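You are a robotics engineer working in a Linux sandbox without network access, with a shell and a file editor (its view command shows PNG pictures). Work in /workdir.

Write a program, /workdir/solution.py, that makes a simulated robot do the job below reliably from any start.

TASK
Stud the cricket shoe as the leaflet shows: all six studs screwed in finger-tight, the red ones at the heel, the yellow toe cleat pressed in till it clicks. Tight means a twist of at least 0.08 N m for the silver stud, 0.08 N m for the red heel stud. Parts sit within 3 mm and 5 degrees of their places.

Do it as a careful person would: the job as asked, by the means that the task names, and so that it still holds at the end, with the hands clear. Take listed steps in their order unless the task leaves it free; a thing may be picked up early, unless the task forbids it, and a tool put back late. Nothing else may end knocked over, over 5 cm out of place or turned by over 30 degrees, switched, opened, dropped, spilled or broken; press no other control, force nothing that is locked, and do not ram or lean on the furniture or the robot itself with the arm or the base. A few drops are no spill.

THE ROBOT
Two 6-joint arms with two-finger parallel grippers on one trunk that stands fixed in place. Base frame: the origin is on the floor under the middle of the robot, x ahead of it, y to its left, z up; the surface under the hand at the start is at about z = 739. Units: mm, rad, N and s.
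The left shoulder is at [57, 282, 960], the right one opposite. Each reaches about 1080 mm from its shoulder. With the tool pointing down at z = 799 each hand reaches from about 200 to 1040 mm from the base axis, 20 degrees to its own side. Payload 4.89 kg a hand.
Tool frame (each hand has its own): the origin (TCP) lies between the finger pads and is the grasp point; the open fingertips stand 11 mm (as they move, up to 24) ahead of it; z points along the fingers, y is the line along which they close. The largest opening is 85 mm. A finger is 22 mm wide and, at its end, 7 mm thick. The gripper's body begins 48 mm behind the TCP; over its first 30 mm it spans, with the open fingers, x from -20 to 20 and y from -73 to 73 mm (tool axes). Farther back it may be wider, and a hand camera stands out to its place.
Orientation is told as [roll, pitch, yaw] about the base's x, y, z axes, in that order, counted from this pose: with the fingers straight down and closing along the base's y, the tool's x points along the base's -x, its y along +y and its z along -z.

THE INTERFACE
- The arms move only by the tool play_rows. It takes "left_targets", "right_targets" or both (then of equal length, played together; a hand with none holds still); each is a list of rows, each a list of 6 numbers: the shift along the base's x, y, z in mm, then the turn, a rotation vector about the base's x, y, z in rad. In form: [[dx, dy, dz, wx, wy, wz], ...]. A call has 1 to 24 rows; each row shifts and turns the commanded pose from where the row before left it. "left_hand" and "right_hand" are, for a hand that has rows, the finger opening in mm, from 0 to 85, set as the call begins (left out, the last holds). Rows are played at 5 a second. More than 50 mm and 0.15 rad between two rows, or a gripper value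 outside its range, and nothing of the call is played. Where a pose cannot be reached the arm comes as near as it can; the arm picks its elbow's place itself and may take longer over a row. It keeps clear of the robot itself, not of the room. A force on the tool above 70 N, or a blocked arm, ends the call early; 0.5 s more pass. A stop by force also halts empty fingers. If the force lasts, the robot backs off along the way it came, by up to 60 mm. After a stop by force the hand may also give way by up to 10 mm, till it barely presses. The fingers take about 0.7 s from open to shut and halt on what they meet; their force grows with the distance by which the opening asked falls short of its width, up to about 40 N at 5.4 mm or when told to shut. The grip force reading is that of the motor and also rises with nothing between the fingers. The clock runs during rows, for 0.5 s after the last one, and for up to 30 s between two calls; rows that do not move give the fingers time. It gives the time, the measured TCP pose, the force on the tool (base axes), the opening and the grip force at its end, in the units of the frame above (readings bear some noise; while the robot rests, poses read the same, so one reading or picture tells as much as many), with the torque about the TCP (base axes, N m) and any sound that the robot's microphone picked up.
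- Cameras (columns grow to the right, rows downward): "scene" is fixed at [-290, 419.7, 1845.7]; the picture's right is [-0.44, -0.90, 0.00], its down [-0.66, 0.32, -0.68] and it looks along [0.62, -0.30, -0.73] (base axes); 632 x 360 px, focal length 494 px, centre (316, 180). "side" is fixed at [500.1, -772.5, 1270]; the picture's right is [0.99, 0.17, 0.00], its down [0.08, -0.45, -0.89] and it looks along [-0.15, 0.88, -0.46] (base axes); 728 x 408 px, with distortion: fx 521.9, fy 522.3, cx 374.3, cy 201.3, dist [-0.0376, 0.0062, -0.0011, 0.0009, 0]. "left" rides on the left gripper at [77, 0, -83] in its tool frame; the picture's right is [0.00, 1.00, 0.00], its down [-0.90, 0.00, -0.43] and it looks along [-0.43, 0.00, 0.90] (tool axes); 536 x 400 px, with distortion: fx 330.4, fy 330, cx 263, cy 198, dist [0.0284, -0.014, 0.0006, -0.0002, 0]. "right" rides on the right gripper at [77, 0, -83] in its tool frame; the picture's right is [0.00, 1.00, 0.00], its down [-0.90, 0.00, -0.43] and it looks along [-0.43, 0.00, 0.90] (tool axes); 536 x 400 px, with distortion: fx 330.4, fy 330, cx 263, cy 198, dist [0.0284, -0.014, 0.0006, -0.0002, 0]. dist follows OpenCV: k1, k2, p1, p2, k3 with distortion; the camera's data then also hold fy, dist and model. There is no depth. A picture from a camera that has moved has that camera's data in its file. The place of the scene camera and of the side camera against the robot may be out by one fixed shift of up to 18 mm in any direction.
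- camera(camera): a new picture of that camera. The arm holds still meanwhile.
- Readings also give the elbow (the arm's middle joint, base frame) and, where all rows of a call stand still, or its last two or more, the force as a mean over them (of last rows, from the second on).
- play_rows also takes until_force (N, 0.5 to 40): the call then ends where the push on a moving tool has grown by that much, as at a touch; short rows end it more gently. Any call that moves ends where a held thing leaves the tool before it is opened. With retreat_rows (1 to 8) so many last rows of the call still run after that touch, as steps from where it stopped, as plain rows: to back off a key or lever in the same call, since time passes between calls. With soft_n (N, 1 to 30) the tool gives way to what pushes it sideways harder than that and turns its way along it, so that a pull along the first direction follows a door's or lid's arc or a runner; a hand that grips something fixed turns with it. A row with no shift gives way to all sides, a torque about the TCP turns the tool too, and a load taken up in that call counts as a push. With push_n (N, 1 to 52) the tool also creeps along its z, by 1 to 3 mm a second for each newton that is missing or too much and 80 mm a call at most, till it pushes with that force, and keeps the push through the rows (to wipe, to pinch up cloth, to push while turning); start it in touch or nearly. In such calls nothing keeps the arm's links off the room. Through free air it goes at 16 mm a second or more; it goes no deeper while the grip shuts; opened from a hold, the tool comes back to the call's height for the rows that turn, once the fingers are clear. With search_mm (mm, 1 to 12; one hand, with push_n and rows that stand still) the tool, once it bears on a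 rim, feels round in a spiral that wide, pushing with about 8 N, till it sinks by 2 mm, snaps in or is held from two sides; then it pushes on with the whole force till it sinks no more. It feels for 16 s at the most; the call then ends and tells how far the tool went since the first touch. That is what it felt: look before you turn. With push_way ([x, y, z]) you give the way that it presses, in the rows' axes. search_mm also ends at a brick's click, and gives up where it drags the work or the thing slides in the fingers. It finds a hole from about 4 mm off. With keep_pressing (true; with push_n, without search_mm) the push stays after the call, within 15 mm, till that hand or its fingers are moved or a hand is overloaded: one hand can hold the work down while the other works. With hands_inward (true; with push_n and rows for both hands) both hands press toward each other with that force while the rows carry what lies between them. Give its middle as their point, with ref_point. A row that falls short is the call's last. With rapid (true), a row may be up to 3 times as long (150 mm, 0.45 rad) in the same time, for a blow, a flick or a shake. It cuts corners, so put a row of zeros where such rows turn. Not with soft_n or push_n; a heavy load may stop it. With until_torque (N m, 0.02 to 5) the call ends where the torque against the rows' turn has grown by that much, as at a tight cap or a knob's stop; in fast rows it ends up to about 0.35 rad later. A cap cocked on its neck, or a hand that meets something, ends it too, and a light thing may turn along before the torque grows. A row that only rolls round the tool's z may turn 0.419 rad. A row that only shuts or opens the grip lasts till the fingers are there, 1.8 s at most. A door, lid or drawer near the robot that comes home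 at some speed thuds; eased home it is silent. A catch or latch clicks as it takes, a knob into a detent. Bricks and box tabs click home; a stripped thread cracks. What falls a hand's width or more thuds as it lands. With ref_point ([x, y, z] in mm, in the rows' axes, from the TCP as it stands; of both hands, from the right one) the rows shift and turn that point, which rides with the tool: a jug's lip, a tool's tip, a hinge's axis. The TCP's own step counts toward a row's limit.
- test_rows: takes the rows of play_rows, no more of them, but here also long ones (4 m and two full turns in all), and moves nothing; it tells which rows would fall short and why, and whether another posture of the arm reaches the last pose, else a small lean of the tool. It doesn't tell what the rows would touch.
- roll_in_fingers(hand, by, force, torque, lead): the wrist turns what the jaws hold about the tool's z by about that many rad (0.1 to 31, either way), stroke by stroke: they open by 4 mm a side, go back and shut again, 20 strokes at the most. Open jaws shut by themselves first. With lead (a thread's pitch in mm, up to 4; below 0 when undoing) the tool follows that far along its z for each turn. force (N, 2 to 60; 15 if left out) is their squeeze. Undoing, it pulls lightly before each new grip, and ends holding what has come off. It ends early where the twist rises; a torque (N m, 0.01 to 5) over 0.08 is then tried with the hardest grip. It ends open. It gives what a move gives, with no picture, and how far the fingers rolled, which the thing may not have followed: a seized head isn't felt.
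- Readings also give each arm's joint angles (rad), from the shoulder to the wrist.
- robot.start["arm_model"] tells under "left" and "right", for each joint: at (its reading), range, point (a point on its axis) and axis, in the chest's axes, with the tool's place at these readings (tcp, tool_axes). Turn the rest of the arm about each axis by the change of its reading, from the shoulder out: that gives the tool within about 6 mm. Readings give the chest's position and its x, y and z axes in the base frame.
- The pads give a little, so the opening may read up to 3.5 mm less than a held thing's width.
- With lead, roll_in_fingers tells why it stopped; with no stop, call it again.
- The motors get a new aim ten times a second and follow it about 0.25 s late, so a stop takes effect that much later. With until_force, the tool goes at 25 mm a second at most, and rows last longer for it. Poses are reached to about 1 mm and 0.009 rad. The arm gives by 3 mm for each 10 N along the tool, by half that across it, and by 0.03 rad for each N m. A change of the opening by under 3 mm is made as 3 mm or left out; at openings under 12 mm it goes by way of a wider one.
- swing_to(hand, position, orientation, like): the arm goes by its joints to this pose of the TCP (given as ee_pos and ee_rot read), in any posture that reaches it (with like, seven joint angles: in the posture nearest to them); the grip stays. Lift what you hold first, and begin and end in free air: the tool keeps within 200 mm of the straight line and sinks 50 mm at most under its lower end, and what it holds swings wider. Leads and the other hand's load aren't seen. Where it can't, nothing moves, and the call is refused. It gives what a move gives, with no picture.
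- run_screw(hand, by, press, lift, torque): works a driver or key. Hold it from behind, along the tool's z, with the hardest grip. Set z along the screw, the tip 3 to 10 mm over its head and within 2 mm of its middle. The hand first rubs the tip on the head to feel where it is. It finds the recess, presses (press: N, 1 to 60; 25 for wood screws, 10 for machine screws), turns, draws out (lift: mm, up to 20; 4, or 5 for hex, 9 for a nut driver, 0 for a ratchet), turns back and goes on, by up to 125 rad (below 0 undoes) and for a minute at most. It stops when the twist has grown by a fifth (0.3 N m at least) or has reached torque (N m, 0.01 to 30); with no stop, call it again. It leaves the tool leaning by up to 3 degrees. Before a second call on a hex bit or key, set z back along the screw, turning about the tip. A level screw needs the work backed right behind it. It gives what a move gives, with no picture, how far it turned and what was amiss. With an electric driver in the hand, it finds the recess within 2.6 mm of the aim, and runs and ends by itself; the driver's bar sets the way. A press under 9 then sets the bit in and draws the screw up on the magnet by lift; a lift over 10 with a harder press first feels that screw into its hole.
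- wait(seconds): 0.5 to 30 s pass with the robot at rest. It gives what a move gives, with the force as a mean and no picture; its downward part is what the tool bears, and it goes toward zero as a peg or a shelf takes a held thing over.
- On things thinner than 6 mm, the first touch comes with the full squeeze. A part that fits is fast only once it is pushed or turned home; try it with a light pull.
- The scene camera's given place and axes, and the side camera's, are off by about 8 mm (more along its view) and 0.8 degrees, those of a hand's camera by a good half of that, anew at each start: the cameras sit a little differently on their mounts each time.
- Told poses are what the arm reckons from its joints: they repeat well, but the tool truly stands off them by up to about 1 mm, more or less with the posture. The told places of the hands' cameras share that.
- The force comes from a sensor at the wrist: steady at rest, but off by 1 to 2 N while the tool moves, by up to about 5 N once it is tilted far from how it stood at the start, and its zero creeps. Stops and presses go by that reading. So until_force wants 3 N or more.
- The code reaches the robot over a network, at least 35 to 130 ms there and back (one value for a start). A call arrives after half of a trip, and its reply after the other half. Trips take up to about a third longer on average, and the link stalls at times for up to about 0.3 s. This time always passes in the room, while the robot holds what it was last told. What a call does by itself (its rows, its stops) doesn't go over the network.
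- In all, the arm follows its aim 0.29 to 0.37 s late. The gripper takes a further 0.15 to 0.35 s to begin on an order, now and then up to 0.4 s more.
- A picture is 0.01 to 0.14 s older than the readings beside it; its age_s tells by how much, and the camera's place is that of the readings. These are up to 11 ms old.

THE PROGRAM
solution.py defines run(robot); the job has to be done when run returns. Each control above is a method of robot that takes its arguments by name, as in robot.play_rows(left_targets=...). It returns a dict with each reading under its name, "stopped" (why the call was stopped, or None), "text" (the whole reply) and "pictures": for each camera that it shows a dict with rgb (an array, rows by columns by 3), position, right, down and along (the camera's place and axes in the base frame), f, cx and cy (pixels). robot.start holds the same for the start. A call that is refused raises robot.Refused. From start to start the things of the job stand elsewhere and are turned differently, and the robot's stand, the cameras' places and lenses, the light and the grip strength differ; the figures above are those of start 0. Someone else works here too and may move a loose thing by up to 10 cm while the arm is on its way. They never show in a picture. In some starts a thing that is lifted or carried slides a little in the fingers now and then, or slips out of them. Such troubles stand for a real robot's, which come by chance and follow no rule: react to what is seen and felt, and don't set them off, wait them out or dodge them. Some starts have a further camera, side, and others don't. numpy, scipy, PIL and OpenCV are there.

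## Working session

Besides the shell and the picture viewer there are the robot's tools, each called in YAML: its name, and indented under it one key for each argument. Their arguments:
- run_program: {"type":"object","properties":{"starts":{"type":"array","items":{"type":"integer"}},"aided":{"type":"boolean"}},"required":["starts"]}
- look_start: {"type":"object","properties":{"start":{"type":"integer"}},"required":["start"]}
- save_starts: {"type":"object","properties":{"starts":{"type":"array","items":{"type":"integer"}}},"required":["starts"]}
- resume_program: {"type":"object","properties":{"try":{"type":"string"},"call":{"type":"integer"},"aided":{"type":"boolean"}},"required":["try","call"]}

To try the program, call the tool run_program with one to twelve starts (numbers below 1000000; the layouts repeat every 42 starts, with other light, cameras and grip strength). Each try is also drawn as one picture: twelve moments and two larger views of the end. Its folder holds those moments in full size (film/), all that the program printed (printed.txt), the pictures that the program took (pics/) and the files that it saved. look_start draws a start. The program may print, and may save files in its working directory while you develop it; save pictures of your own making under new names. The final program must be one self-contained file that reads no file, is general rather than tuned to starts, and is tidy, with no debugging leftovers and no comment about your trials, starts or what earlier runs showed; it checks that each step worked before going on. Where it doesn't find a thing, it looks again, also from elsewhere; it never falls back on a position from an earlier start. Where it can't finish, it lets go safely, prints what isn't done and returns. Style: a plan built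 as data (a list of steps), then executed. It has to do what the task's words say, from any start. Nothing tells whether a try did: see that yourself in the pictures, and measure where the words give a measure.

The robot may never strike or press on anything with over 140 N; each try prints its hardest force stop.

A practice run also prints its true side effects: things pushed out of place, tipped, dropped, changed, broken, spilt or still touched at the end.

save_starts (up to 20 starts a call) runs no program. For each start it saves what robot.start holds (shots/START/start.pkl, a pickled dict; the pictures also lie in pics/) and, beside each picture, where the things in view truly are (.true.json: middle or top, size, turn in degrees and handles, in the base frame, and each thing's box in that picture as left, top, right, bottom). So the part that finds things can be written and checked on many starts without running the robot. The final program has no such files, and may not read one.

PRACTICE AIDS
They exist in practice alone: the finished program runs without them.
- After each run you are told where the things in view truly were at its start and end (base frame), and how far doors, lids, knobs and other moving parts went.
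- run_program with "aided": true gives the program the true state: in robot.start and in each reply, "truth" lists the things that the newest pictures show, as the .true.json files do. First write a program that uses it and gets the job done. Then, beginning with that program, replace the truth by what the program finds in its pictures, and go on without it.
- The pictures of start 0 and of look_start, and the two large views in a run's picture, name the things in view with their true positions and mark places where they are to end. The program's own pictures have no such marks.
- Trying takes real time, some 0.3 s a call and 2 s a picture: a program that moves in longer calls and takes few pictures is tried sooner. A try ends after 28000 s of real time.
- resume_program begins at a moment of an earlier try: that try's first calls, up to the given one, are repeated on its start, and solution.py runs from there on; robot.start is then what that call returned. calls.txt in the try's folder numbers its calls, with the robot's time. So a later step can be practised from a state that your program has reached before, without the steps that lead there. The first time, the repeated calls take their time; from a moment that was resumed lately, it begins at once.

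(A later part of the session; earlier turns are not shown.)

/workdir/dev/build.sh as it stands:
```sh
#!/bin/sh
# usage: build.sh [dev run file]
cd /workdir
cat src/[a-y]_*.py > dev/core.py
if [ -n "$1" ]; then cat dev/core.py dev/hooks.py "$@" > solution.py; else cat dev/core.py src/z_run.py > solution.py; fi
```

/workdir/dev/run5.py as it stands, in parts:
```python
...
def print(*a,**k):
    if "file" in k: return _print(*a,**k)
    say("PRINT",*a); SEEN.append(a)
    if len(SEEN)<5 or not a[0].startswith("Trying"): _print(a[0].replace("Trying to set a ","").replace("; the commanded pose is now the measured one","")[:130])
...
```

```bash
cd /workdir && cat src/g_fasten.py src/h_job.py src/z_run.py; cat dev/run5.py dev/hooks.py
```

```text
# ---------------------------------------------------------------- screwing and pressing

LEAD = 0.8 / (2 * np.pi)    # how far a stud sinks for each rad
THREAD_ANGLE = 12 * np.pi   # a stud is home after about so much
TIGHT = 0.13                # N m: the twist that is asked for, with a margin
SEATING_TWIST = 0.21        # N m: more than the drag of the thread's last stretch
HARDEST_PRESS = 55.0        # N


class Screwing:
    """Turns the held stud, whose stem stands in its socket, clockwise till it is tight."""

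    def __init__(self, arm, mouth, span, height):
        self.arm, self.span = arm, span
        self.height = height    # of the tool over the tip of the stem, with the hold as planned
        self.mouth = mouth + (place_of(arm.tool @ arm.load.frame) - mouth) * (0.5, 0.5, 0)
        self.start = pose(np.r_[arm.tool[:2, 3], arm.aim[2, 3]] - self.mouth, arm.aim[:3, :3])
        self.earlier = 0.0      # how far the stud was turned before this stroke

    @property
    def angle(self):
        """How far the hand is turned from the start of its stroke."""
        return (0.3 - turn_between(self.start, self.arm.aim)[2]) % (2 * np.pi) - 0.3

    @property
    def turned(self):
        return self.earlier + self.angle

    @property
    def quick(self):
        """The turn in a row while the thread runs free; less where a leaning hand swings wide."""
        return 0.4 - 0.4 * norm(self.start[:2, 2])

    def turn(self, by, step, **options):
        angles = self.angle + np.linspace(0, by, int(abs(by) / step) + 2)[1:]
        sunk = LEAD * np.clip(self.earlier + angles, self.turned, THREAD_ANGLE + 2)
        return self.arm.follow(yawed(self.mouth - np.outer(sunk, UP), -angles) @ self.start,
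                               rapid=step > ROW_TURN, **options)

    def shut(self):
        if self.arm.grip(0) < EMPTY:
            raise Trouble("the stud is gone from its socket")

    def reach_back(self):
        """Lets go, turns back by whole flats and takes hold again."""
        back = (self.angle + 0.05) // (np.pi / 3) * np.pi / 3
        self.arm.grip(STROKE_OPENING)
        self.turn(-back, self.quick)
        self.earlier += back
        self.shut()

    def mend_hold(self):
        """Takes hold anew, lower down, if the stud has slid toward the fingertips or out of them."""
        slid = self.arm.tool[2, 3] - (self.mouth[2] + self.height - LEAD * self.turned)
        if slid > 1.5 or not EMPTY < self.arm.opening < STROKE_OPENING - 4:
            self.start[2, 3] = min(self.start[2, 3], self.height)
            self.reach_back()

    def holds(self):
        """Tries with a light pull whether the thread has taken."""
        arm, aim = self.arm, self.arm.aim
        arm.follow([aim] * 2)
        force, height = arm.reading("mean force")[2], arm.tool[2, 3]
        arm.follow([shifted(aim, UP * lift) for lift in (1, 2, 3, 4, 4, 4, 4)])
        pull, rise = force - arm.reading("mean force")[2], arm.tool[2, 3] - height
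        arm.glide(aim, 1.5)
        return pull > 3.5 and rise < 1.3

    def is_tight(self):
        """Gives the stud a last nudge and lets go; tells whether that took away enough of a twist."""
        arm = self.arm
        self.turn(0.03, 0.05)
        held = arm.feel(self.mouth)
        arm.grip(STROKE_OPENING)
        twist = held - arm.feel(self.mouth)
        say("TWIST", round(twist, 2), "after", round(self.turned, 2))
        return twist > (TIGHT if self.turned > THREAD_ANGLE + 0.15 else SEATING_TWIST)

    def begin(self):
        """Starts the thread; where it doesn't take, turns back and bears down a little more."""
        for _ in range(4):
            self.mend_hold()
            self.turn(min(self.span, 2 * np.pi / 3) - self.angle, 0.12, until_torque=0.2)
            if self.arm.opening > EMPTY:
                if self.holds():
                    return
                self.turn(-self.angle, 0.12)
                self.start[2, 3] -= 0.6
        raise Trouble("the stud's thread did not take")

    def finish(self):
        while self.turned < 1.5 * THREAD_ANGLE:
            self.mend_hold()
            if self.angle > self.span - 0.04:
                self.reach_back()
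            free = THREAD_ANGLE - 1.0 - self.turned
            by, step = (free, self.quick) if free > 0.1 else (np.inf, 0.04)
            if self.turn(min(self.span - self.angle, by), step, until_torque=0.15):
                if self.is_tight():
                    return self.arm.release()
                self.shut()
        raise Trouble("the stud does not get tight")


class Pressing:
    """Presses the held cleat, whose stem stands in its socket, home."""

    def __init__(self, arm, mouth):
        self.arm, self.mouth = arm, mouth
        arm.body.sounds = ""

    @property
    def clicked(self):
        return any(sound in self.arm.body.sounds for sound in ("snap", "click"))

    def begin(self):
        """Pushes the stem in as far as it goes easily, and lets go."""
        arm, aim = self.arm, self.arm.aim
        arm.glide(shifted(aim, -2 * UP), 1.0)
        sunk = WAIST - (place_of(arm.tool @ arm.load.frame) - self.mouth)[2]
        arm.glide(shifted(aim, UP), 1.0)
        if sunk < 1.5 and not self.clicked:
            raise Trouble("the cleat's stem is not in its socket")
        arm.release()

    def finish(self):
        """Pushes straight down on the cleat with the shut fingertips, harder and harder till it clicks."""
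        arm = self.arm
        touch = fingertips_on(self.mouth + UP * (SHAPES["yellow"].pieces[-1, 1] - WAIST + SEATED), arm.aim[:3, :3])
        arm.grip(0)
        arm.travel(backed(touch))
        free = arm.reading("force")
        arm.come_down(touch, beyond=3)
        for _ in range(20):
            push = arm.reading("force") - free
            arm.glide(shifted(arm.aim, push * (0.15, 0.15, 0) - 2.5 * UP), 1.0)
            if self.clicked and push[2] > 8 or push[2] > HARDEST_PRESS - 8:
                break
        arm.glide(shifted(touch, UP), 2.5)
        arm.withdraw()
        arm.grip(STROKE_OPENING)
        if not self.clicked:
            raise Trouble("the cleat did not click")


# ---------------------------------------------------------------- the job

# Overviews of the table: what to look at and from where, in the shoe's frame.
OVERVIEWS = {
    "left": [((0, -140, 10), (0, -220, 430)), ((-240, -130, 10), (-240, -150, 430)),
             ((-220, -110, 10), (-520, -110, 410))],
    "right": [((200, -90, 10), (480, -90, 410)), ((230, -90, 10), (230, -110, 430)),
              ((20, -130, 10), (40, -300, 420))],
}
# Places under, behind and far beside the shoe, of which the overviews show little.
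HIDING_PLACES = [(-35, -15, 20), (60, 0, 10), (-165, 0, 10), (130, 70, 10), (-150, 80, 10), (0, 85, 10),
                 (-370, -170, 10), (370, -200, 10)]


class Job:
    def __init__(self, robot):
        self.body, self.world = Body(robot), World()
        self.arms = {side: Arm(self.body, self.world, side) for side in ("left", "right")}
        self.arm = self.arms["left"]    # the working arm
        self.overviews = {}             # arm: its views of the table as it was at first
        self.pick = None                # how the part in the hand was taken
        self.fastening = None           # the Screwing or Pressing of the part that was set in last
        self.is_part_lost = False
        self.unsearched = []            # hiding places that were not looked at since the last search

    def use(self, arm):
        """Makes one arm the working one and gets the other out of its way."""
        self.arms[OTHER[arm.side]].park()
        self.arm = arm
        return arm

    # Looking.

    def find_shoe(self):
        """Looks for the shoe with a hand's camera, where other pictures hint at it and then all over."""
        hints = [spot_shoe(View(picture)) for picture in self.body.robot.start["pictures"].values()]
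        places = [place_of(hint)[:2] for hint in hints if hint is not None][:1]
        for (x, y), arm in product(places + list(product((620, 850, 450), (0, -250, 250))), self.arms.values()):
            tools, sight = arm.viewpoints(np.array([x, y, ROUGH_TABLE_Z + SOCKET_HEIGHT]), (380, 460))
            if len(tools):
                self.world.shoe = spot_shoe(self.use(arm).look_from(tools, arm.effort(tools) + 8 * sight[:, 2])[1])
                if self.world.shoe is not None:
                    return
        raise Trouble("the shoe is not to be seen")

    def calibrate_hand(self, arm):
        """Views the sockets with the hand held in ways that differ as much as they can."""
        sole = place_of(self.world.shoe) + UP * SOCKET_HEIGHT
        tools, sight = arm.viewpoints(sole, (280, 340, 420))
        cost = 2.5 * sight[:, 2] + norm(place_of(tools @ CAMERA_MOUNT) - sole) / 300
        views, novelty = [], np.full((3, len(tools)), [[1.6], [0.7], [0.6]])
        for _ in range(4):
            best, view = arm.look_from(tools, cost + 0.08 * arm.effort(tools) - (1, 2, 1.5) @ novelty)
            views.append(view)
            novelty = np.minimum(novelty, [norm(way - way[best]) for way in (tools[:, :3, 1], tools[:, :3, 2], sight)])
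        arm.mount_error, arm.shoe = calibrate(views, self.world.shoe)
        self.world.shoe = arm.shoe
        return views

    def survey(self, side):
        """Calibrates a hand's camera and takes overviews of that hand's half of the table."""
        arm = self.use(self.arms[side])
        views = self.calibrate_hand(arm)
        for spot, eye in apply(arm.shoe, OVERVIEWS[side]):
            tools, _ = arm.viewpoints(spot, (420, 470, 530))
            if len(tools):
                cost = norm(place_of(tools @ CAMERA_MOUNT) - eye) / 80 - np.abs(tools[:, :3, 1] @ arm.shoe[:3, 0])
                views.append(arm.look_from(tools, cost + 0.1 * arm.effort(tools))[1])
        arm.table_colour = table_chroma(views, arm.shoe)
        self.overviews[arm] = [interpret(view, arm.table_colour, arm.shoe) for view in views]

    def map_table(self):
        world, views = self.world, sum(self.overviews.values(), [])
        world.blocks = find_blocks(views, world.shoe)
        world.clutter, world.table_edge = map_clutter(views, world)
        world.parts = spot_parts(views, world)

    def search(self):
        """Takes the overviews again, and notes the parts in them that are not known yet."""
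        world, views = self.world, []
        for arm in (self.arm, self.arms[OTHER[self.arm.side]]):
            self.use(arm).park()
            arm.grip(WIDEST_OPENING)
            for earlier in self.overviews[arm]:
                arm.travel(earlier.tool)
                views.append(interpret(arm.look(), arm.table_colour, arm.shoe))
        world.note(spot_newcomers(views, sum(self.overviews.values(), []), world) + spot_parts(views, world))
        self.is_part_lost, self.unsearched = False, list(apply(world.shoe, HIDING_PLACES))

    def close_views(self, target, count=3):
        """Close views of a place from directions that lie well apart, by the hand that sees it better."""
        options = []
        for arm in self.arms.values():
            tools, sight = arm.viewpoints(target, (165, 215, 280, 360), steepest=1.3)
            cost = norm(place_of(tools @ CAMERA_MOUNT) - target) / 60 + np.interp(-sight[:, 2], (0, 0.6, 1), (12, 2, 0))
            if len(tools) >= count:
                options.append((np.sort(cost)[:40].mean() + 10 / len(tools) - (arm is self.arm), arm, tools, sight, cost))
        if not options:
            raise Trouble("no hand can get a close view")
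        _, arm, tools, sight, cost = min(options, key=lambda option: option[0])
        views = []
        for _ in range(count):
            best, view = self.use(arm).look_from(tools, cost + 0.3 * arm.effort(tools))
            views.append(interpret(view, arm.table_colour, arm.shoe))
            cost = cost + 12 * np.maximum(0.5 - norm(sight - sight[best]), 0)
        return views

    def choose_part(self, kind):
        world = self.world
        is_missing = all(part.kind != kind for part in world.parts)
        if self.is_part_lost or is_missing and not self.unsearched:
            self.search()
        elif is_missing:
            place = self.unsearched.pop(0)
            world.note(spots_around(self.close_views(place), world, place, 85))
        parts = [part for part in world.parts if part.kind == kind]
        if not parts:
            raise Trouble(f"no loose {kind} part is to be seen")
        return min(parts, key=lambda part: (part.failures, not part.handled, -world.room(part.centre + UP * 25, part)))

    def measure(self, part):
        """Finds from close by how a loose part lies."""
        world, views = self.world, self.close_views(part.centre)
        spots = [spot for spot in spots_around(views, world, part.centre, 140)
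                 if spot.kind == part.kind and not world.knows(spot, part)]
        near = [spot for spot in spots if norm(spot.centre - part.centre) < 20]
        frame, match = fit_part(views, part.kind, (near + [part])[0].centre, world.table_z)
        if match > LEAST_MATCH:
            part.frame = at_rest(Part(part.kind, frame))
            return
        world.empty_places.append(part.centre)
        world.parts.remove(part)
        if not near:
            world.note(spot for spot in spots[:1] if fit_part(views, spot.kind, spot.centre, world.table_z)[1] > 0.18)
        raise Trouble(f"no {part.kind} part is where one was seen")

    # Handling a part.

    def take(self, pick, part):
        arm, grasp = self.use(pick.arm), pick.grasp
        arm.grip(pick.opening)
        arm.travel(backed(grasp.tool))
        shift, match = track(arm.look(), part, 4.0)
        if match < LEAST_TRACK and part.failures:
            shift = np.zeros(3)     # it is hidden from here, so go by the close views
        elif match < LEAST_TRACK or norm(shift) > 3:
            raise Trouble(f"the {part.kind} part is not seen in front of the fingers")
        goal = shifted(grasp.tool, shift)
        if arm.come_down(goal):
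            if norm(place_of(arm.tool) - place_of(goal)) > 3:
                raise Trouble("the fingers met something beside the part")
            arm.glide(shifted(arm.aim, UP * 0.6))
        hold = np.linalg.inv(grasp.carried) @ grasp.rested
        hold[:3:2, 3] = within(arm.tool, part.centre + shift)[::2]
        if arm.grip(0) < EMPTY:
            raise Trouble(f"the fingers missed the {part.kind} part")
        self.world.parts.remove(part)
        part.frame, part.handled = hold, True
        arm.load, self.pick = part, pick
        arm.withdraw()

    def check_load(self):
        """Looks how the part sits between the fingers, where it may have slid, and gives that view."""
        arm, load = self.arm, self.arm.load
        view = arm.look()
        if arm.opening < EMPTY:
            raise Trouble(f"the {load.kind} part has slipped out of the fingers")
        shift, match = track(view, Part(load.kind, arm.tool @ load.frame), 5.0)
        if match > LEAST_TRACK:     # one view gives no depth, but parts slide mostly along the fingers
            load.frame = shifted(load.frame, shift @ arm.tool[:3, :3] * (0.35, 1, 2.2))
        return view

    def put_down(self, frame):
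        """Puts the held part on the table so that it lies at a frame."""
        arm = self.arm
        arm.travel(backed(frame @ np.linalg.inv(arm.load.frame)))
        self.check_load()
        arm.come_down(frame @ np.linalg.inv(arm.load.frame), beyond=5)
        self.world.parts.append(arm.load)
        arm.release()

    def push_out(self, part, sweep):
        """Pushes a part that the fingers can't get around along the table."""
        if not sweep:
            raise Trouble(f"no hand can get at the {part.kind} part")
        arm = self.use(sweep.arm)
        arm.grip(0)
        arm.travel(backed(sweep.start))
        if arm.come_down(sweep.start):
            raise Trouble("the fingers met something beside the part")
        arm.glide(shifted(arm.aim, sweep.shift), 2.0, until_force=6)
        arm.glide(shifted(arm.aim, -2 * unit(sweep.shift)))
        arm.withdraw()
        arm.grip(STROKE_OPENING)
        self.world.parts = [other for other in self.world.parts if norm(other.centre - part.centre) > 50]
        self.is_part_lost = True

    def offer(self, socket, yaw):
        """Sets the held part's stem in a socket with a light push. Gives the place of the socket's mouth."""
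        arm = self.arm
        mouth, axes = socket_mouth(arm.shoe, socket), turn(UP * yaw) @ self.pick.grasp.carried[:3, :3]

        def over(place):
            return pose(place + UP * WAIST - axes @ arm.load.centre, axes)

        arm.travel(shifted(over(mouth), UP * 22 - 14 * axes[:, 0] * (1, 1, 0)))
        view, free = self.check_load(), arm.reading("force")[2]
        pixel = socket_pixel(view, mouth, 3)
        if pixel is not None:
            eye = place_of(view.frame)
            mouth = eye + view.rays(pixel)[0] * norm(mouth - eye)
        arm.come_down(over(mouth), beyond=7)
        while arm.reading("force")[2] - free < 1.5:
            if arm.aim[2, 3] < over(mouth)[2, 3] - 9:
                raise Trouble("the part did not touch its socket")
            arm.glide(shifted(arm.aim, -0.7 * UP))
        return mouth

    def free_hand(self):
        """Gets the working hand into free air, and a loose part that it still holds onto the table."""
        arm = self.arm
        if arm.load in self.world.fitted.values():
            arm.release()
        if arm.opening < EMPTY:
            self.is_part_lost |= arm.load is not None
            arm.load = None
        if arm.is_down:
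            arm.withdraw()
        if arm.opening < EMPTY:
            arm.grip(STROKE_OPENING)
        if arm.load:
            self.put_down(resting_place(self.world, self.pick, place_of(arm.tool)))

    def pick_for_fitting(self, planner, part):
        """Takes a part with a hold that suits its socket, after as many moves on the table as that needs."""
        for _ in range(5):
            self.measure(part)
            pick = planner.fitting_pick(part, part.frame)
            if pick:
                return self.take(pick, part)
            move = planner.standing_move(part, part.frame) or planner.laying_move(part) or planner.clearing_move(part)
            if not move:
                self.push_out(part, planner.sweep(part))
                raise Trouble(f"the {part.kind} part had to be pushed out of a corner first")
            self.take(move.pick, part)
            self.put_down(move.frame)
        raise Trouble(f"the {part.kind} part will not stand")

    # Fitting a part.

    def set_in(self, kind, socket):
        self.free_hand()
        planner, part = Planner(self.world, list(self.arms.values()), socket, kind), self.choose_part(kind)
        try:
            self.pick_for_fitting(planner, part)
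            stroke = planner.strokes[self.arm, self.pick.grasp.lean]
            mouth = self.offer(socket, stroke.start)
            if SHAPES[kind].threaded:
                self.fastening = Screwing(self.arm, mouth, stroke.span, self.pick.grasp.carried[2, 3])
            else:
                self.fastening = Pressing(self.arm, mouth)
            self.fastening.begin()
        except Trouble:
            part.failures += 1
            raise
        self.world.fitted[socket] = part

    def fasten(self):
        self.fastening.finish()

    def inspect(self, socket):
        """Looks whether the part sits right down on its socket."""
        part, view = self.world.fitted[socket], self.arm.look()
        for _ in range(3):
            seated = pose(socket_mouth(self.arm.shoe, socket) + UP * SEATED, part.frame[:3, :3])
            shift, match = track(view, Part(part.kind, seated), 5.0)
            if match > LEAST_TRACK and norm(shift) < 2:
                return
            view = self.close_views(place_of(seated) + UP * 10, 2)[-1]
        raise Trouble(f"the {part.kind} part is not seen in its place")

    def clear_hands(self):
        self.free_hand()
        self.use(self.arm).park()


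# ---------------------------------------------------------------- the plan

Step = namedtuple("Step", "what action arguments tries")
LEAFLET = [("silver", "far ball"), ("silver", "far front"), ("silver", "near ball"), ("silver", "near front"),
           ("red", "far heel"), ("red", "near heel"), ("yellow", "toe")]


def build_plan():
    plan = [Step("find the shoe", Job.find_shoe, (), 2),
            Step("survey with the left hand", Job.survey, ("left",), 4),
            Step("survey with the right hand", Job.survey, ("right",), 4),
            Step("map the table", Job.map_table, (), 1)]
    for kind, socket in LEAFLET:
        thing, fasten = ("stud", "tighten") if SHAPES[kind].threaded else ("cleat", "press home")
        plan += [Step(f"set a {kind} {thing} in the {socket} socket", Job.set_in, (kind, socket), 22),
                 Step(f"{fasten} the {socket} {thing}", Job.fasten, (), 3),
                 Step(f"inspect the {socket} {thing}", Job.inspect, (socket,), 2)]
    return plan + [Step("clear the hands", Job.clear_hands, (), 4)]


def attempt(job, step):
    for _ in range(step.tries):
        try:
            step.action(job, *step.arguments)
            return True
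        except Trouble as trouble:
            print(f"Trying to {step.what}: {trouble}.")
    return False


def run(robot):
    job, (*work, finish) = Job(robot), build_plan()
    while work and attempt(job, work[0]):
        work.pop(0)
    undone = work if attempt(job, finish) else work + [finish]
    print("Not done: " + "; ".join(step.what for step in undone) if undone else "The shoe is studded.")

_fit=Job.set_in
def _f(job,kind,socket):
    say("=====",socket,job.body.readings["t"]); return _fit(job,kind,socket)
Job.set_in=_f
_take=Job.take
def _t(job,pick,part):
    truth_near(job,part.centre); g=pick.grasp
    say("PICK",pick.arm.side,"lean %.0f put lean %.0f to tilt %.0f cost %.1f open %.0f"%(np.degrees(np.arccos(-g.tool[2,2].clip(-1,1))),np.degrees(g.lean),np.degrees(Part("",g.rested).tilt),pick.cost,pick.opening),within(job.world.shoe,part.centre)); _take(job,pick,part)
Job.take=_t
_offer=Job.offer
def _o(job,socket,yaw):
    arm=job.arm; m=_offer(job,socket,yaw); say("OFFER socket shift",m-socket_mouth(arm.shoe,socket),"tip",apply(arm.tool@arm.load.frame,[-UP*WAIST])[0]-m,"pulled",place_of(arm.tool)-place_of(arm.aim)); truth_near(job,m); return m
Job.offer=_o
_init=Job.__init__
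def _i(job,robot): _init(job,robot); LOGJOB.append(job)
Job.__init__=_i; LOGJOB=[]
_print=print
def print(*a,**k):
    if "file" in k: return _print(*a,**k)
    say("PRINT",*a); SEEN.append(a)
    if len(SEEN)<5 or not a[0].startswith("Trying"): _print(a[0].replace("Trying to set a ","").replace("; the commanded pose is now the measured one","")[:130])
SEEN=[]
_run=run
def run(robot):
    try: _run(robot)
    finally: dump(LOGJOB[0])
_check=Job.check_load
def _c(job):
    try: return _check(job)
    finally: truth_near(job,place_of(job.arm.tool))
Job.check_load=_c
_search=Job.search
def _s(job):
    say("SEARCH from",within(job.world.shoe,place_of(job.arm.tool))); old=list(job.world.parts); _search(job)
    say("FOUND",[(p.kind,within(job.world.shoe,p.centre).round().tolist()) for p in job.world.parts if p not in old])
Job.search=_s


# ---- development only
import pickle, time, sys
LOG = {"views": [], "notes": []}
def say(*a):
    with np.printoptions(precision=2, suppress=True, linewidth=200):
        with open("trace.txt", "a") as f: print(*a, file=f)
_call = Body.call
def _logged(self, control, **k):
    r = _call(self, control, **k)
    self.n = getattr(self, "n", 0) + 1
    if "truth" in r: self.truth = r["truth"]
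    if control == "camera":
        LOG["views"].append(dict(n=self.n, side=k["camera"], picture=r["pictures"][k["camera"]], truth=r.get("truth"),
                                 readings={a: b for a, b in self.readings.items() if a not in ("pictures", "truth", "text")}))
        say(self.n, "camera", k["camera"], "view", len(LOG["views"]) - 1)
    elif "left_ee_pos" in r:
        h = k.get("hand") or ("left" if "left_targets" in k else "right")
        extra = [l for l in r["text"].split("\n") if not l.startswith(("left_", "right_", "chest", "t:", "right joints", "left joints"))]
        f, names = sys._getframe(1), []
        while f and len(names) < 4: names.append(f.f_code.co_name); f = f.f_back
        say(self.n, r["t"], h[0], "<".join(names[1:]), len(k.get(h + "_targets", [])), r[h + "_ee_pos"], r[h + "_ee_rot"], "F", r[h + "_force"], "Tz", r[h + "_torque"][2], "w", r[h + "_gripper_width"], r[h + "_gripper_force"], *[e[:160] for e in extra])
    return r
Body.call = _logged
def dump(job):
    LOG["cal"] = {s: (a.mount_error, a.shoe) for s, a in job.arms.items()}
    LOG["truth0"] = job.body.robot.start.get("truth")
    pickle.dump(LOG, open("log.pkl", "wb"))
def _wrap(name, show):
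    f = globals()[name]
    def g(*a, **k):
        r = f(*a, **k); say("   >", name, *show(r, *a)); return r
    globals()[name] = g
_wrap("track", lambda r, v, p, reach: (p.kind, "shift(tool)", r[0] @ v.tool[:3, :3], "match %.2f" % r[1], "at", within(v.tool, p.centre)))
_wrap("fit_part", lambda r, v, kind, guess, z: (kind, place_of(r[0]), "tilt %.0f" % np.degrees(Part(kind, r[0]).tilt), "match %.2f" % r[1], "off guess", place_of(r[0]) - guess))
def truth_near(job, place):
    T = [t for t in getattr(job.body, "truth", []) if t["size"][0] < 20]
    if T:
        t = min(T, key=lambda t: norm(np.array(t["centre"]) - place)); say("   TRUE", t["name"][:6], t["centre"], "yaw", t["yaw"], "tilt", t["tilt"], t["foot_top_z"])
```

```bash
cd /workdir && sh dev/build.sh src/z_run.py dev/run5.py && python -c "import ast,sys; ast.parse(open('solution.py').read()); print('ok')" && cat dev/sum.py && free -m
```

```text
ok
import sys,re,glob,pickle,numpy as np
for d in sorted(glob.glob(f'/workdir/runs/{sys.argv[1]}_start*'),key=lambda d:int(d.split('start')[-1])):
    L=open(d+'/trace.txt').read().split('\n')
    tw=[l.split()[1]+'@'+l.split()[3][1:] for l in L if l.startswith('TWIST')]
    held=[]
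    for l in L:
        m=re.search(r'track (\w+) shift\(tool\) \[(.*?)\] match (\S+) at \[(.*?)\]',l)
        if m:
            s=np.array(m[2].split(),float); at=np.array(m[4].split(),float)
            if np.linalg.norm(s)>1.8 or float(m[3])<0.27: held.append('%s%s %.1f/%s'%('H' if at[2]<35 else '',m[1][0],np.linalg.norm(s),m[3]))
    flags=[(k,sum(k in l for l in L)) for k in('leant','crack','thud','left the tool','blocked','snap')]
    print(d.split('_')[-1],'picks',sum(l.startswith('PICK') for l in L),' '.join(tw),'|',' '.join(held),'|',[f for f in flags if f[1]])
               total        used        free      shared  buff/cache   available
Mem:            3984         354        3330          13         530        3629
Swap:              0           0           0
```

run_program:
  starts: [30,31,32,33,34,35,36,37,38,39]
  aided: true

```text
start 30: the program ran to its end; ended at 1613 s after 754 calls; force stops 0; side effects: none; picture: runs/034_start30/film.png
truly, at the start (base frame, mm): silver stud middle [369.0, 152.0, 760.0], turned -143.0 degrees; silver stud middle [319.0, -96.0, 760.0], turned 122.0 degrees; silver stud middle [384.0, -148.0, 772.0], turned -62.0 degrees; silver stud middle [357.0, -301.0, 760.0], turned 60.0 degrees; red heel stud middle [381.0, 45.0, 758.0], turned -155.0 degrees; red heel stud middle [385.0, -230.0, 758.0], turned -111.0 degrees; yellow toe cleat middle [296.0, 13.0, 757.0], turned -166.0 degrees; long air duct middle [568.0, 318.0, 810.0], turned -91.0 degrees; orange nozzle middle [442.0, 331.0, 794.0], turned -96.0 degrees; orange nozzle middle [392.0, 259.0, 794.0], turned -96.0 degrees; short air duct middle [564.0, 248.0, 783.0], turned -91.0 degrees; light switch rocker middle [883.0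, -433.0, 1253.0], turned to 7.0 degrees (shut -7.0, open 7.0); stud leaflet middle [750.0, -2.0, 883.0], turned -98.0 degrees; long stud block middle [394.0, -168.0, 759.0], turned -62.0 degrees
truly, at the end (base frame, mm): silver stud middle [443.0, -82.0, 926.0], turned -100.0 degrees; silver stud middle [442.0, -130.0, 926.0], turned -43.0 degrees; silver stud middle [496.0, -133.0, 926.0], turned 79.0 degrees; silver stud middle [504.0, -86.0, 926.0], turned -97.0 degrees; red heel stud middle [503.0, 31.0, 929.0], turned -87.0 degrees; red heel stud middle [457.0, 34.0, 929.0], turned -89.0 degrees; yellow toe cleat middle [465.0, -175.0, 926.0], turned 153.0 degrees; charcoal filter middle [363.0, 561.0, 775.0], turned -90.0 degrees; boot warmer base middle [524.0, 491.0, 778.0], turned -94.0 degrees; filter hood middle [355.0, 441.0, 760.0], turned -94.0 degrees; orange nozzle middle [442.0, 331.0, 794.0], turned -96.0 degrees; flat tread brush middle [291.0, -506.0, 770.0], turned -96.0 degrees; black riser middle [380.0, -372.0, 771.0], turned -90.0 degrees
truly, parts that move: light switch rocker turns from -7 (shut) to 7 (open) degrees: 7 at the start, 7 to 7 on the way, 7 at the end
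silver stud in the near front socket: the left hand was stopped: stopped in row 13 (left hand): the held thing left the tool.
red stud in the near heel socket: no red part is where one was seen.
The shoe is studded.

start 31: the program ran to its end; ended at 1393 s after 673 calls; force stops 0; side effects: none; picture: runs/034_start31/film.png
truly, at the start (base frame, mm): silver stud middle [733.0, 128.0, 742.0], turned -119.0 degrees; silver stud middle [643.0, -49.0, 742.0], turned 13.0 degrees; silver stud middle [607.0, -142.0, 742.0], turned -25.0 degrees; silver stud middle [691.0, -288.0, 742.0], turned -157.0 degrees; red heel stud middle [748.0, 92.0, 741.0], turned 56.0 degrees; red heel stud middle [715.0, -236.0, 741.0], turned -1.0 degrees; yellow toe cleat middle [664.0, 85.0, 742.0], turned -89.0 degrees; orange nozzle middle [722.0, 295.0, 777.0], turned -92.0 degrees; orange nozzle middle [766.0, 370.0, 777.0], turned -92.0 degrees; short stud block middle [668.0, 162.0, 742.0], turned -87.0 degrees; filter hood middle [672.0, 474.0, 743.0], turned -90.0 degrees; long air duct middle [893.0, 365.0, 793.0], turned -87.0 degrees; short air duct middle [893.0, 295.0, 766.0], turned -87.0 degrees
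truly, at the end (base frame, mm): silver stud middle [852.0, -90.0, 909.0], turned 133.0 degrees; silver stud middle [798.0, -90.0, 909.0], turned -165.0 degrees; silver stud middle [857.0, -42.0, 909.0], turned 116.0 degrees; silver stud middle [796.0, -42.0, 909.0], turned -33.0 degrees; red heel stud middle [848.0, 75.0, 912.0], turned -82.0 degrees; red heel stud middle [802.0, 75.0, 912.0], turned -15.0 degrees; yellow toe cleat middle [824.0, -133.0, 909.0], turned -99.0 degrees
yellow cleat in the toe socket: the yellow part is not seen in front of the fingers.
yellow cleat in the toe socket: no yellow part is where one was seen.
The shoe is studded.

start 32: the program ran to its end; ended at 2268 s after 1091 calls; force stops 0; side effects: none; picture: runs/034_start32/film.png
truly, at the start (base frame, mm): silver stud middle [384.0, 79.0, 750.0], turned 74.0 degrees; silver stud middle [442.0, -166.0, 750.0], turned -112.0 degrees; silver stud middle [287.0, -241.0, 749.0], turned -167.0 degrees; silver stud middle [404.0, -305.0, 750.0], turned -64.0 degrees; red heel stud middle [443.0, -16.0, 748.0], turned -121.0 degrees; red heel stud middle [426.0, -252.0, 748.0], turned -148.0 degrees; yellow toe cleat middle [301.0, -104.0, 748.0], turned 166.0 degrees; long air duct middle [600.0, 242.0, 801.0], turned -89.0 degrees; orange nozzle middle [426.0, 179.0, 784.0], turned -94.0 degrees; orange nozzle middle [473.0, 252.0, 784.0], turned -94.0 degrees; short air duct middle [598.0, 172.0, 773.0], turned -89.0 degrees; stud leaflet middle [741.0, -199.0, 873.0], turned -79.0 degrees; short stud block middle [410.0, -33.0, 749.0], turned -85.0 degrees; boot warmer base middle [551.0, 414.0, 768.0], turned -92.0 degrees
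truly, at the end (base frame, mm): silver stud middle [547.0, -163.0, 917.0], turned 141.0 degrees; silver stud middle [486.0, -161.0, 917.0], turned -42.0 degrees; silver stud middle [487.0, -209.0, 917.0], turned -165.0 degrees; silver stud middle [541.0, -211.0, 917.0], turned 18.0 degrees; red heel stud middle [497.0, -44.0, 919.0], turned -155.0 degrees; red heel stud middle [543.0, -46.0, 919.0], turned 132.0 degrees; yellow toe cleat middle [511.0, -253.0, 916.0], turned 45.0 degrees; charcoal filter middle [388.0, 480.0, 765.0], turned -88.0 degrees; black riser middle [432.0, -452.0, 762.0], turned -88.0 degrees
silver stud in the near ball socket: the left hand was stopped: stopped in row 13 (left hand): the held thing left the tool.
red stud in the near heel socket: no red part is where one was seen.
red stud in the near heel socket: the left hand was stopped: stopped in row 6 (left hand): the held thing left the tool.
red stud in the near heel socket: the left hand was stopped: stopped in row 6 (left hand): the held thing left the tool.
The shoe is studded.

start 33: the program ran to its end; ended at 1349 s after 626 calls; force stops 0; side effects: none; picture: runs/034_start33/film.png
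truly, at the start (base frame, mm): silver stud middle [282.0, 145.0, 754.0], turned 84.0 degrees; silver stud middle [382.0, -71.0, 754.0], turned 104.0 degrees; silver stud middle [338.0, -124.0, 767.0], turned -101.0 degrees; silver stud middle [450.0, -284.0, 754.0], turned -142.0 degrees; red heel stud middle [425.0, 90.0, 752.0], turned 160.0 degrees; red heel stud middle [294.0, -147.0, 752.0], turned 179.0 degrees; yellow toe cleat middle [397.0, -14.0, 752.0], turned 28.0 degrees; long air duct middle [555.0, 306.0, 805.0], turned -86.0 degrees; short air duct middle [557.0, 236.0, 778.0], turned -86.0 degrees; stud leaflet middle [774.0, 18.0, 877.0], turned -79.0 degrees; orange nozzle middle [428.0, 308.0, 789.0], turned -91.0 degrees; orange nozzle middle [385.0, 232.0, 789.0], turned -91.0 degrees; boot warmer leaflet middle [750.0, 481.0, 877.0], turned -89.0 degrees; long stud block middle [334.0, -146.0, 754.0], turned -101.0 degrees; black riser middle [428.0, -398.0, 766.0], turned -85.0 degrees; dark side brush middle [549.0, -430.0, 761.0], turned -89.0 degrees
truly, at the end (base frame, mm): silver stud middle [527.0, -102.0, 921.0], turned -97.0 degrees; silver stud middle [469.0, -152.0, 921.0], turned -162.0 degrees; silver stud middle [466.0, -104.0, 921.0], turned 81.0 degrees; silver stud middle [523.0, -150.0, 921.0], turned -40.0 degrees; red heel stud middle [470.0, 13.0, 923.0], turned -90.0 degrees; red heel stud middle [516.0, 15.0, 923.0], turned -90.0 degrees; yellow toe cleat middle [496.0, -194.0, 920.0], turned -97.0 degrees; charcoal filter middle [330.0, 530.0, 770.0], turned -85.0 degrees; flat tread brush middle [351.0, -540.0, 765.0], turned -91.0 degrees; boot warmer base middle [496.0, 474.0, 773.0], turned -89.0 degrees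; black riser middle [428.0, -398.0, 766.0], turned -85.0 degrees
red stud in the near heel socket: the red part is not seen in front of the fingers.
red stud in the near heel socket: no red part is where one was seen.
The shoe is studded.

start 34: the program ran to its end; ended at 1258 s after 611 calls; force stops 0; side effects: none; picture: runs/034_start34/film.png
truly, at the start (base frame, mm): silver stud middle [524.0, 62.0, 740.0], turned -85.0 degrees; silver stud middle [595.0, -71.0, 740.0], turned -34.0 degrees; silver stud middle [530.0, -92.0, 740.0], turned -62.0 degrees; silver stud middle [579.0, -276.0, 740.0], turned 55.0 degrees; red heel stud middle [643.0, 45.0, 738.0], turned -30.0 degrees; red heel stud middle [624.0, -154.0, 738.0], turned -90.0 degrees; yellow toe cleat middle [515.0, -6.0, 738.0], turned -49.0 degrees; orange nozzle middle [589.0, 257.0, 774.0], turned -87.0 degrees; orange nozzle middle [628.0, 336.0, 774.0], turned -87.0 degrees; long stud block middle [566.0, -133.0, 739.0], turned -86.0 degrees; short stud block middle [562.0, 64.0, 739.0], turned -85.0 degrees
truly, at the end (base frame, mm): silver stud middle [749.0, -116.0, 907.0], turned 29.0 degrees; silver stud middle [696.0, -120.0, 907.0], turned 30.0 degrees; silver stud middle [689.0, -73.0, 907.0], turned 93.0 degrees; silver stud middle [750.0, -67.0, 907.0], turned -85.0 degrees; red heel stud middle [686.0, 45.0, 909.0], turned -20.0 degrees; red heel stud middle [732.0, 49.0, 909.0], turned 43.0 degrees; yellow toe cleat middle [725.0, -161.0, 906.0], turned 129.0 degrees
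The shoe is studded.

start 35: the program ran to its end; ended at 1866 s after 1079 calls; force stops 0; side effects: none; picture: runs/034_start35/film.png
truly, at the start (base frame, mm): silver stud middle [695.0, 140.0, 754.0], turned -97.0 degrees; silver stud middle [717.0, -139.0, 754.0], turned -59.0 degrees; silver stud middle [682.0, -155.0, 754.0], turned 59.0 degrees; silver stud middle [710.0, -243.0, 754.0], turned -169.0 degrees; red heel stud middle [675.0, 97.0, 752.0], turned 55.0 degrees; red heel stud middle [813.0, -198.0, 752.0], turned 58.0 degrees; yellow toe cleat middle [677.0, -50.0, 752.0], turned -29.0 degrees; orange nozzle middle [775.0, 245.0, 788.0], turned -89.0 degrees
truly, at the end (base frame, mm): silver stud middle [924.0, -85.0, 920.0], turned 21.0 degrees; silver stud middle [867.0, -136.0, 920.0], turned 77.0 degrees; silver stud middle [921.0, -134.0, 920.0], turned 107.0 degrees; silver stud middle [863.0, -88.0, 920.0], turned 13.0 degrees; red heel stud middle [910.0, 31.0, 923.0], turned 94.0 degrees; red heel stud middle [864.0, 29.0, 923.0], turned -150.0 degrees; yellow toe cleat middle [895.0, -178.0, 920.0], turned 134.0 degrees
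The shoe is studded.

start 36: the program ran to its end; ended at 1339 s after 634 calls; force stops 0; side effects: none; picture: runs/034_start36/film.png
truly, at the start (base frame, mm): silver stud middle [455.0, 126.0, 759.0], turned -84.0 degrees; silver stud middle [316.0, -92.0, 759.0], turned -134.0 degrees; silver stud middle [442.0, -133.0, 759.0], turned -117.0 degrees; silver stud middle [308.0, -278.0, 759.0], turned 31.0 degrees; red heel stud middle [390.0, 70.0, 757.0], turned 164.0 degrees; red heel stud middle [407.0, -188.0, 757.0], turned -155.0 degrees; yellow toe cleat middle [451.0, 40.0, 757.0], turned -166.0 degrees; long air duct middle [568.0, 333.0, 810.0], turned -84.0 degrees; orange nozzle middle [399.0, 255.0, 793.0], turned -89.0 degrees; orange nozzle middle [441.0, 332.0, 793.0], turned -89.0 degrees; short air duct middle [571.0, 263.0, 782.0], turned -84.0 degrees; stud leaflet middle [786.0, -79.0, 882.0], turned -97.0 degrees; long stud block middle [369.0, -137.0, 758.0], turned -88.0 degrees; black riser middle [458.0, -374.0, 771.0], turned -83.0 degrees; dark side brush middle [579.0, -402.0, 765.0], turned -87.0 degrees
truly, at the end (base frame, mm): silver stud middle [546.0, -124.0, 926.0], turned 17.0 degrees; silver stud middle [492.0, -127.0, 926.0], turned -40.0 degrees; silver stud middle [488.0, -79.0, 926.0], turned 22.0 degrees; silver stud middle [549.0, -76.0, 926.0], turned -155.0 degrees; red heel stud middle [535.0, 41.0, 928.0], turned 34.0 degrees; red heel stud middle [489.0, 39.0, 928.0], turned 35.0 degrees; yellow toe cleat middle [521.0, -168.0, 925.0], turned 164.0 degrees; flat tread brush middle [385.0, -517.0, 769.0], turned -89.0 degrees; charcoal filter middle [336.0, 552.0, 774.0],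 turned -83.0 degrees; boot warmer base middle [504.0, 500.0, 777.0], turned -87.0 degrees; orange nozzle middle [441.0, 332.0, 793.0], turned -89.0 degrees; filter hood middle [342.0, 432.0, 760.0], turned -87.0 degrees
red stud in the far heel socket: no red part is where one was seen.
The shoe is studded.

start 37: the program ran to its end; ended at 1180 s after 574 calls; force stops 0; side effects: none; picture: runs/034_start37/film.png
truly, at the start (base frame, mm): silver stud middle [485.0, 159.0, 755.0], turned 21.0 degrees; silver stud middle [559.0, 44.0, 755.0], turned -144.0 degrees; silver stud middle [477.0, -43.0, 755.0], turned -163.0 degrees; silver stud middle [551.0, -205.0, 755.0], turned 13.0 degrees; red heel stud middle [500.0, 126.0, 753.0], turned 85.0 degrees; red heel stud middle [595.0, -126.0, 753.0], turned -157.0 degrees; yellow toe cleat middle [635.0, 78.0, 753.0], turned 113.0 degrees; orange nozzle middle [620.0, 329.0, 789.0], turned -97.0 degrees; black riser middle [587.0, -301.0, 767.0], turned -91.0 degrees; long stud block middle [537.0, -86.0, 754.0], turned -95.0 degrees; orange nozzle middle [672.0, 399.0, 789.0], turned -97.0 degrees; orange clamp knob middle [496.0, -303.0, 754.0], turned -95.0 degrees; dark side brush middle [703.0, -348.0, 761.0], turned -95.0 degrees; short stud block middle [559.0, 143.0, 754.0], turned -95.0 degrees; long air duct middle [798.0, 382.0, 806.0], turned -92.0 degrees; short air duct middle [791.0, 312.0, 778.0], turned -92.0 degrees
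truly, at the end (base frame, mm): silver stud middle [657.0, -62.0, 921.0], turned -150.0 degrees; silver stud middle [710.0, -67.0, 921.0], turned -87.0 degrees; silver stud middle [720.0, -20.0, 921.0], turned -24.0 degrees; silver stud middle [659.0, -14.0, 921.0], turned -146.0 degrees; red heel stud middle [677.0, 102.0, 924.0], turned -77.0 degrees; red heel stud middle [723.0, 97.0, 924.0], turned 165.0 degrees; yellow toe cleat middle [679.0, -107.0, 921.0], turned 85.0 degrees
The shoe is studded.

start 38: the program ran to its end; ended at 1579 s after 732 calls; force stops 0; side effects: none; picture: runs/034_start38/film.png
truly, at the start (base frame, mm): silver stud middle [353.0, 151.0, 756.0], turned 2.0 degrees; silver stud middle [462.0, -84.0, 756.0], turned 61.0 degrees; silver stud middle [447.0, -164.0, 756.0], turned 122.0 degrees; silver stud middle [449.0, -245.0, 756.0], turned 56.0 degrees; red heel stud middle [417.0, 54.0, 754.0], turned -89.0 degrees; red heel stud middle [402.0, -179.0, 754.0], turned -117.0 degrees; yellow toe cleat middle [445.0, 0.0, 754.0], turned 136.0 degrees; black riser middle [492.0, -372.0, 768.0], turned -80.0 degrees; long stud block middle [355.0, -148.0, 755.0], turned -72.0 degrees; long air duct middle [559.0, 339.0, 807.0], turned -81.0 degrees; short air duct middle [567.0, 270.0, 779.0], turned -81.0 degrees; orange nozzle middle [396.0, 251.0, 790.0], turned -86.0 degrees; orange nozzle middle [432.0, 331.0, 790.0], turned -86.0 degrees; dark side brush middle [615.0, -394.0, 762.0], turned -84.0 degrees
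truly, at the end (base frame, mm): silver stud middle [566.0, -118.0, 922.0], turned 23.0 degrees; silver stud middle [505.0, -76.0, 922.0], turned -155.0 degrees; silver stud middle [565.0, -69.0, 922.0], turned -93.0 degrees; silver stud middle [512.0, -124.0, 922.0], turned 21.0 degrees; red heel stud middle [544.0, 46.0, 925.0], turned -26.0 degrees; red heel stud middle [499.0, 41.0, 925.0], turned -85.0 degrees; yellow toe cleat middle [542.0, -163.0, 922.0], turned -178.0 degrees; boot warmer base middle [485.0, 502.0, 774.0], turned -84.0 degrees; flat tread brush middle [428.0, -520.0, 766.0], turned -86.0 degrees; charcoal filter middle [315.0, 544.0, 771.0], turned -80.0 degrees; orange nozzle middle [432.0, 331.0, 790.0], turned -86.0 degrees
silver stud in the far ball socket: the fingers missed the silver part.
silver stud in the near front socket: no silver part is where one was seen.
red stud in the near heel socket: the left hand was stopped: stopped in row 7 (left hand): the held thing left the tool.
The shoe is studded.

start 39: the program ran to its end; ended at 1657 s after 770 calls; force stops 0; side effects: none; picture: runs/034_start39/film.png
truly, at the start (base frame, mm): silver stud middle [611.0, 145.0, 750.0], turned 12.0 degrees; silver stud middle [489.0, -107.0, 750.0], turned -142.0 degrees; silver stud middle [609.0, -138.0, 750.0], turned -130.0 degrees; silver stud middle [645.0, -248.0, 750.0], turned -5.0 degrees; red heel stud middle [617.0, 76.0, 748.0], turned 118.0 degrees; red heel stud middle [623.0, -201.0, 748.0], turned 7.0 degrees; yellow toe cleat middle [465.0, 45.0, 747.0], turned -124.0 degrees; orange nozzle middle [583.0, 226.0, 784.0], turned -89.0 degrees; long stud block middle [561.0, -196.0, 749.0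], turned -87.0 degrees; black riser middle [641.0, -402.0, 761.0], turned -83.0 degrees; orange clamp knob middle [552.0, -417.0, 748.0], turned -87.0 degrees; orange nozzle middle [625.0, 303.0, 784.0], turned -89.0 degrees; short stud block middle [510.0, 66.0, 749.0], turned -56.0 degrees; dark side brush middle [763.0, -431.0, 756.0], turned -87.0 degrees; long air duct middle [752.0, 304.0, 800.0], turned -84.0 degrees; flat tread brush middle [568.0, -546.0, 760.0], turned -89.0 degrees
truly, at the end (base frame, mm): silver stud middle [730.0, -153.0, 916.0], turned -167.0 degrees; silver stud middle [733.0, -105.0, 916.0], turned 30.0 degrees; silver stud middle [676.0, -155.0, 916.0], turned 70.0 degrees; silver stud middle [672.0, -108.0, 916.0], turned 85.0 degrees; red heel stud middle [719.0, 12.0, 919.0], turned -158.0 degrees; red heel stud middle [673.0, 10.0, 919.0], turned -155.0 degrees; yellow toe cleat middle [704.0, -197.0, 916.0], turned 115.0 degrees
red stud in the far heel socket: the right hand was stopped: stopped in row 4 (right hand): the held thing left the tool.
red stud in the near heel socket: the right hand was stopped: stopped in row 11 (right hand): the held thing left the tool.
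The shoe is studded.
```

```bash
cd /workdir && python dev/sum.py 034; grep -E "^(=====|PICK|TWIST)" runs/034_start35/trace.txt | cut -c1-150
```

```text
start30 picks 19 0.06@7.64 0.23@7.76 0.25@7.8 0.25@7.78 0.26@7.78 0.27@7.77 0.23@7.76 | Hr 2.5/0.23 Hr 2.8/0.20 | [('left the tool', 2), ('snap', 1)]
start31 picks 13 0.2@7.76 0.38@7.78 0.23@7.77 0.24@7.78 0.25@7.79 0.22@7.76 0.24@7.77 | y 2.3/0.13 | [('snap', 1)]
start32 picks 24 0.29@7.76 0.32@7.77 0.13@7.63 0.22@7.75 0.28@7.77 0.27@7.77 0.26@7.77 | r 0.7/0.23 r 2.0/0.60 | [('left the tool', 10), ('snap', 1)]
start33 picks 14 0.24@7.77 0.22@7.77 0.23@7.76 0.2@7.75 0.29@7.78 0.25@7.78 0.03@7.6 0.14@7.73 0.22@7.76 | r 5.4/0.01 | [('snap', 1)]
start34 picks 14 0.08@7.56 0.22@7.76 0.28@7.79 0.3@7.77 0.25@7.78 0.27@7.77 0.23@7.78 | s 0.4/0.24 Hr 2.1/0.44 Hr 1.9/0.42 | [('snap', 1)]
start35 picks 13 0.06@7.54 0.18@7.77 0.26@7.8 0.09@7.64 0.28@7.78 0.12@7.64 0.23@7.76 0.05@7.57 0.17@7.76 0.28@7.79 0.1@7.61 0.25@7.79 0.03@7.54 0.09@7.72 0.19@7.75 0.29@7.78 |  | [('snap', 1)]
start36 picks 13 0.25@7.77 0.06@7.62 0.2@7.75 0.27@7.78 0.04@7.61 0.24@7.75 0.06@7.57 0.22@7.76 0.11@7.59 0.25@7.73 0.27@7.76 |  | [('snap', 1)]
start37 picks 12 0.1@7.62 0.21@7.75 0.26@7.77 0.29@7.78 0.24@7.78 0.26@7.77 0.13@7.63 0.26@7.76 | Hy 0.7/0.26 | [('snap', 1)]
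start38 picks 18 0.31@7.76 0.13@7.64 0.3@7.76 0.29@7.76 0.3@7.74 0.12@7.63 0.24@7.78 0.38@7.77 | Hs 1.8/0.36 Hr 1.0/0.24 | [('left the tool', 2), ('snap', 1)]
start39 picks 17 0.13@7.64 0.27@7.76 0.26@7.77 0.28@7.78 0.07@7.55 0.19@7.75 0.27@7.78 0.24@7.78 0.07@7.62 0.23@7.76 |  | [('thud', 1), ('left the tool', 4), ('snap', 1)]
===== far ball 62.6
PICK right lean 14 put lean -14 to tilt 0 cost -5.2 open 27 [-226.87 -189.18   11.13]
TWIST 0.06 after 37.54
TWIST 0.18 after 37.77
TWIST 0.26 after 37.8
===== far front 373.4
PICK right lean 14 put lean -14 to tilt 0 cost -5.7 open 27 [  67.19 -212.79   12.63]
TWIST 0.09 after 37.64
TWIST 0.28 after 37.78
===== near ball 580.6
PICK right lean 0 put lean 0 to tilt 0 cost -4.4 open 27 [ 155.9  -188.19   12.16]
TWIST 0.12 after 37.64
TWIST 0.23 after 37.76
===== near front 732.0
PICK right lean 32 put lean -32 to tilt 0 cost -2.8 open 28 [  51.66 -177.21   12.47]
PICK right lean 11 put lean -10 to tilt 0 cost -5.4 open 27 [ 224.69 -104.52   11.75]
TWIST 0.05 after 37.57
TWIST 0.17 after 37.76
TWIST 0.28 after 37.79
===== far heel 958.5
PICK left lean 0 put lean 0 to tilt 99 cost -7.7 open 28 [-184.12 -210.44    7.98]
PICK right lean 39 put lean 60 to tilt 0 cost -3.5 open 28 [-254.62 -134.54    9.18]
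PICK left lean 14 put lean -14 to tilt 0 cost -6.0 open 27 [-254.63 -134.63   10.75]
TWIST 0.1 after 37.61
TWIST 0.25 after 37.79
===== near heel 1349.6
PICK right lean 32 put lean 32 to tilt 99 cost -5.6 open 28 [114.39 -83.5    9.55]
PICK right lean 46 put lean 53 to tilt 0 cost -1.6 open 28 [ 224.32 -104.47    7.7 ]
PICK right lean 11 put lean -10 to tilt 0 cost -5.4 open 27 [ 224.29 -104.48   10.8 ]
TWIST 0.03 after 37.54
TWIST 0.09 after 37.72
TWIST 0.19 after 37.75
TWIST 0.29 after 37.78
===== toe 1752.4
PICK right lean 30 put lean 60 to tilt 0 cost -2.9 open 25 [ -36.79 -211.5     7.59]
PICK right lean 14 put lean -14 to tilt 0 cost -2.8 open 24 [-30.61 -89.74  11.43]
```

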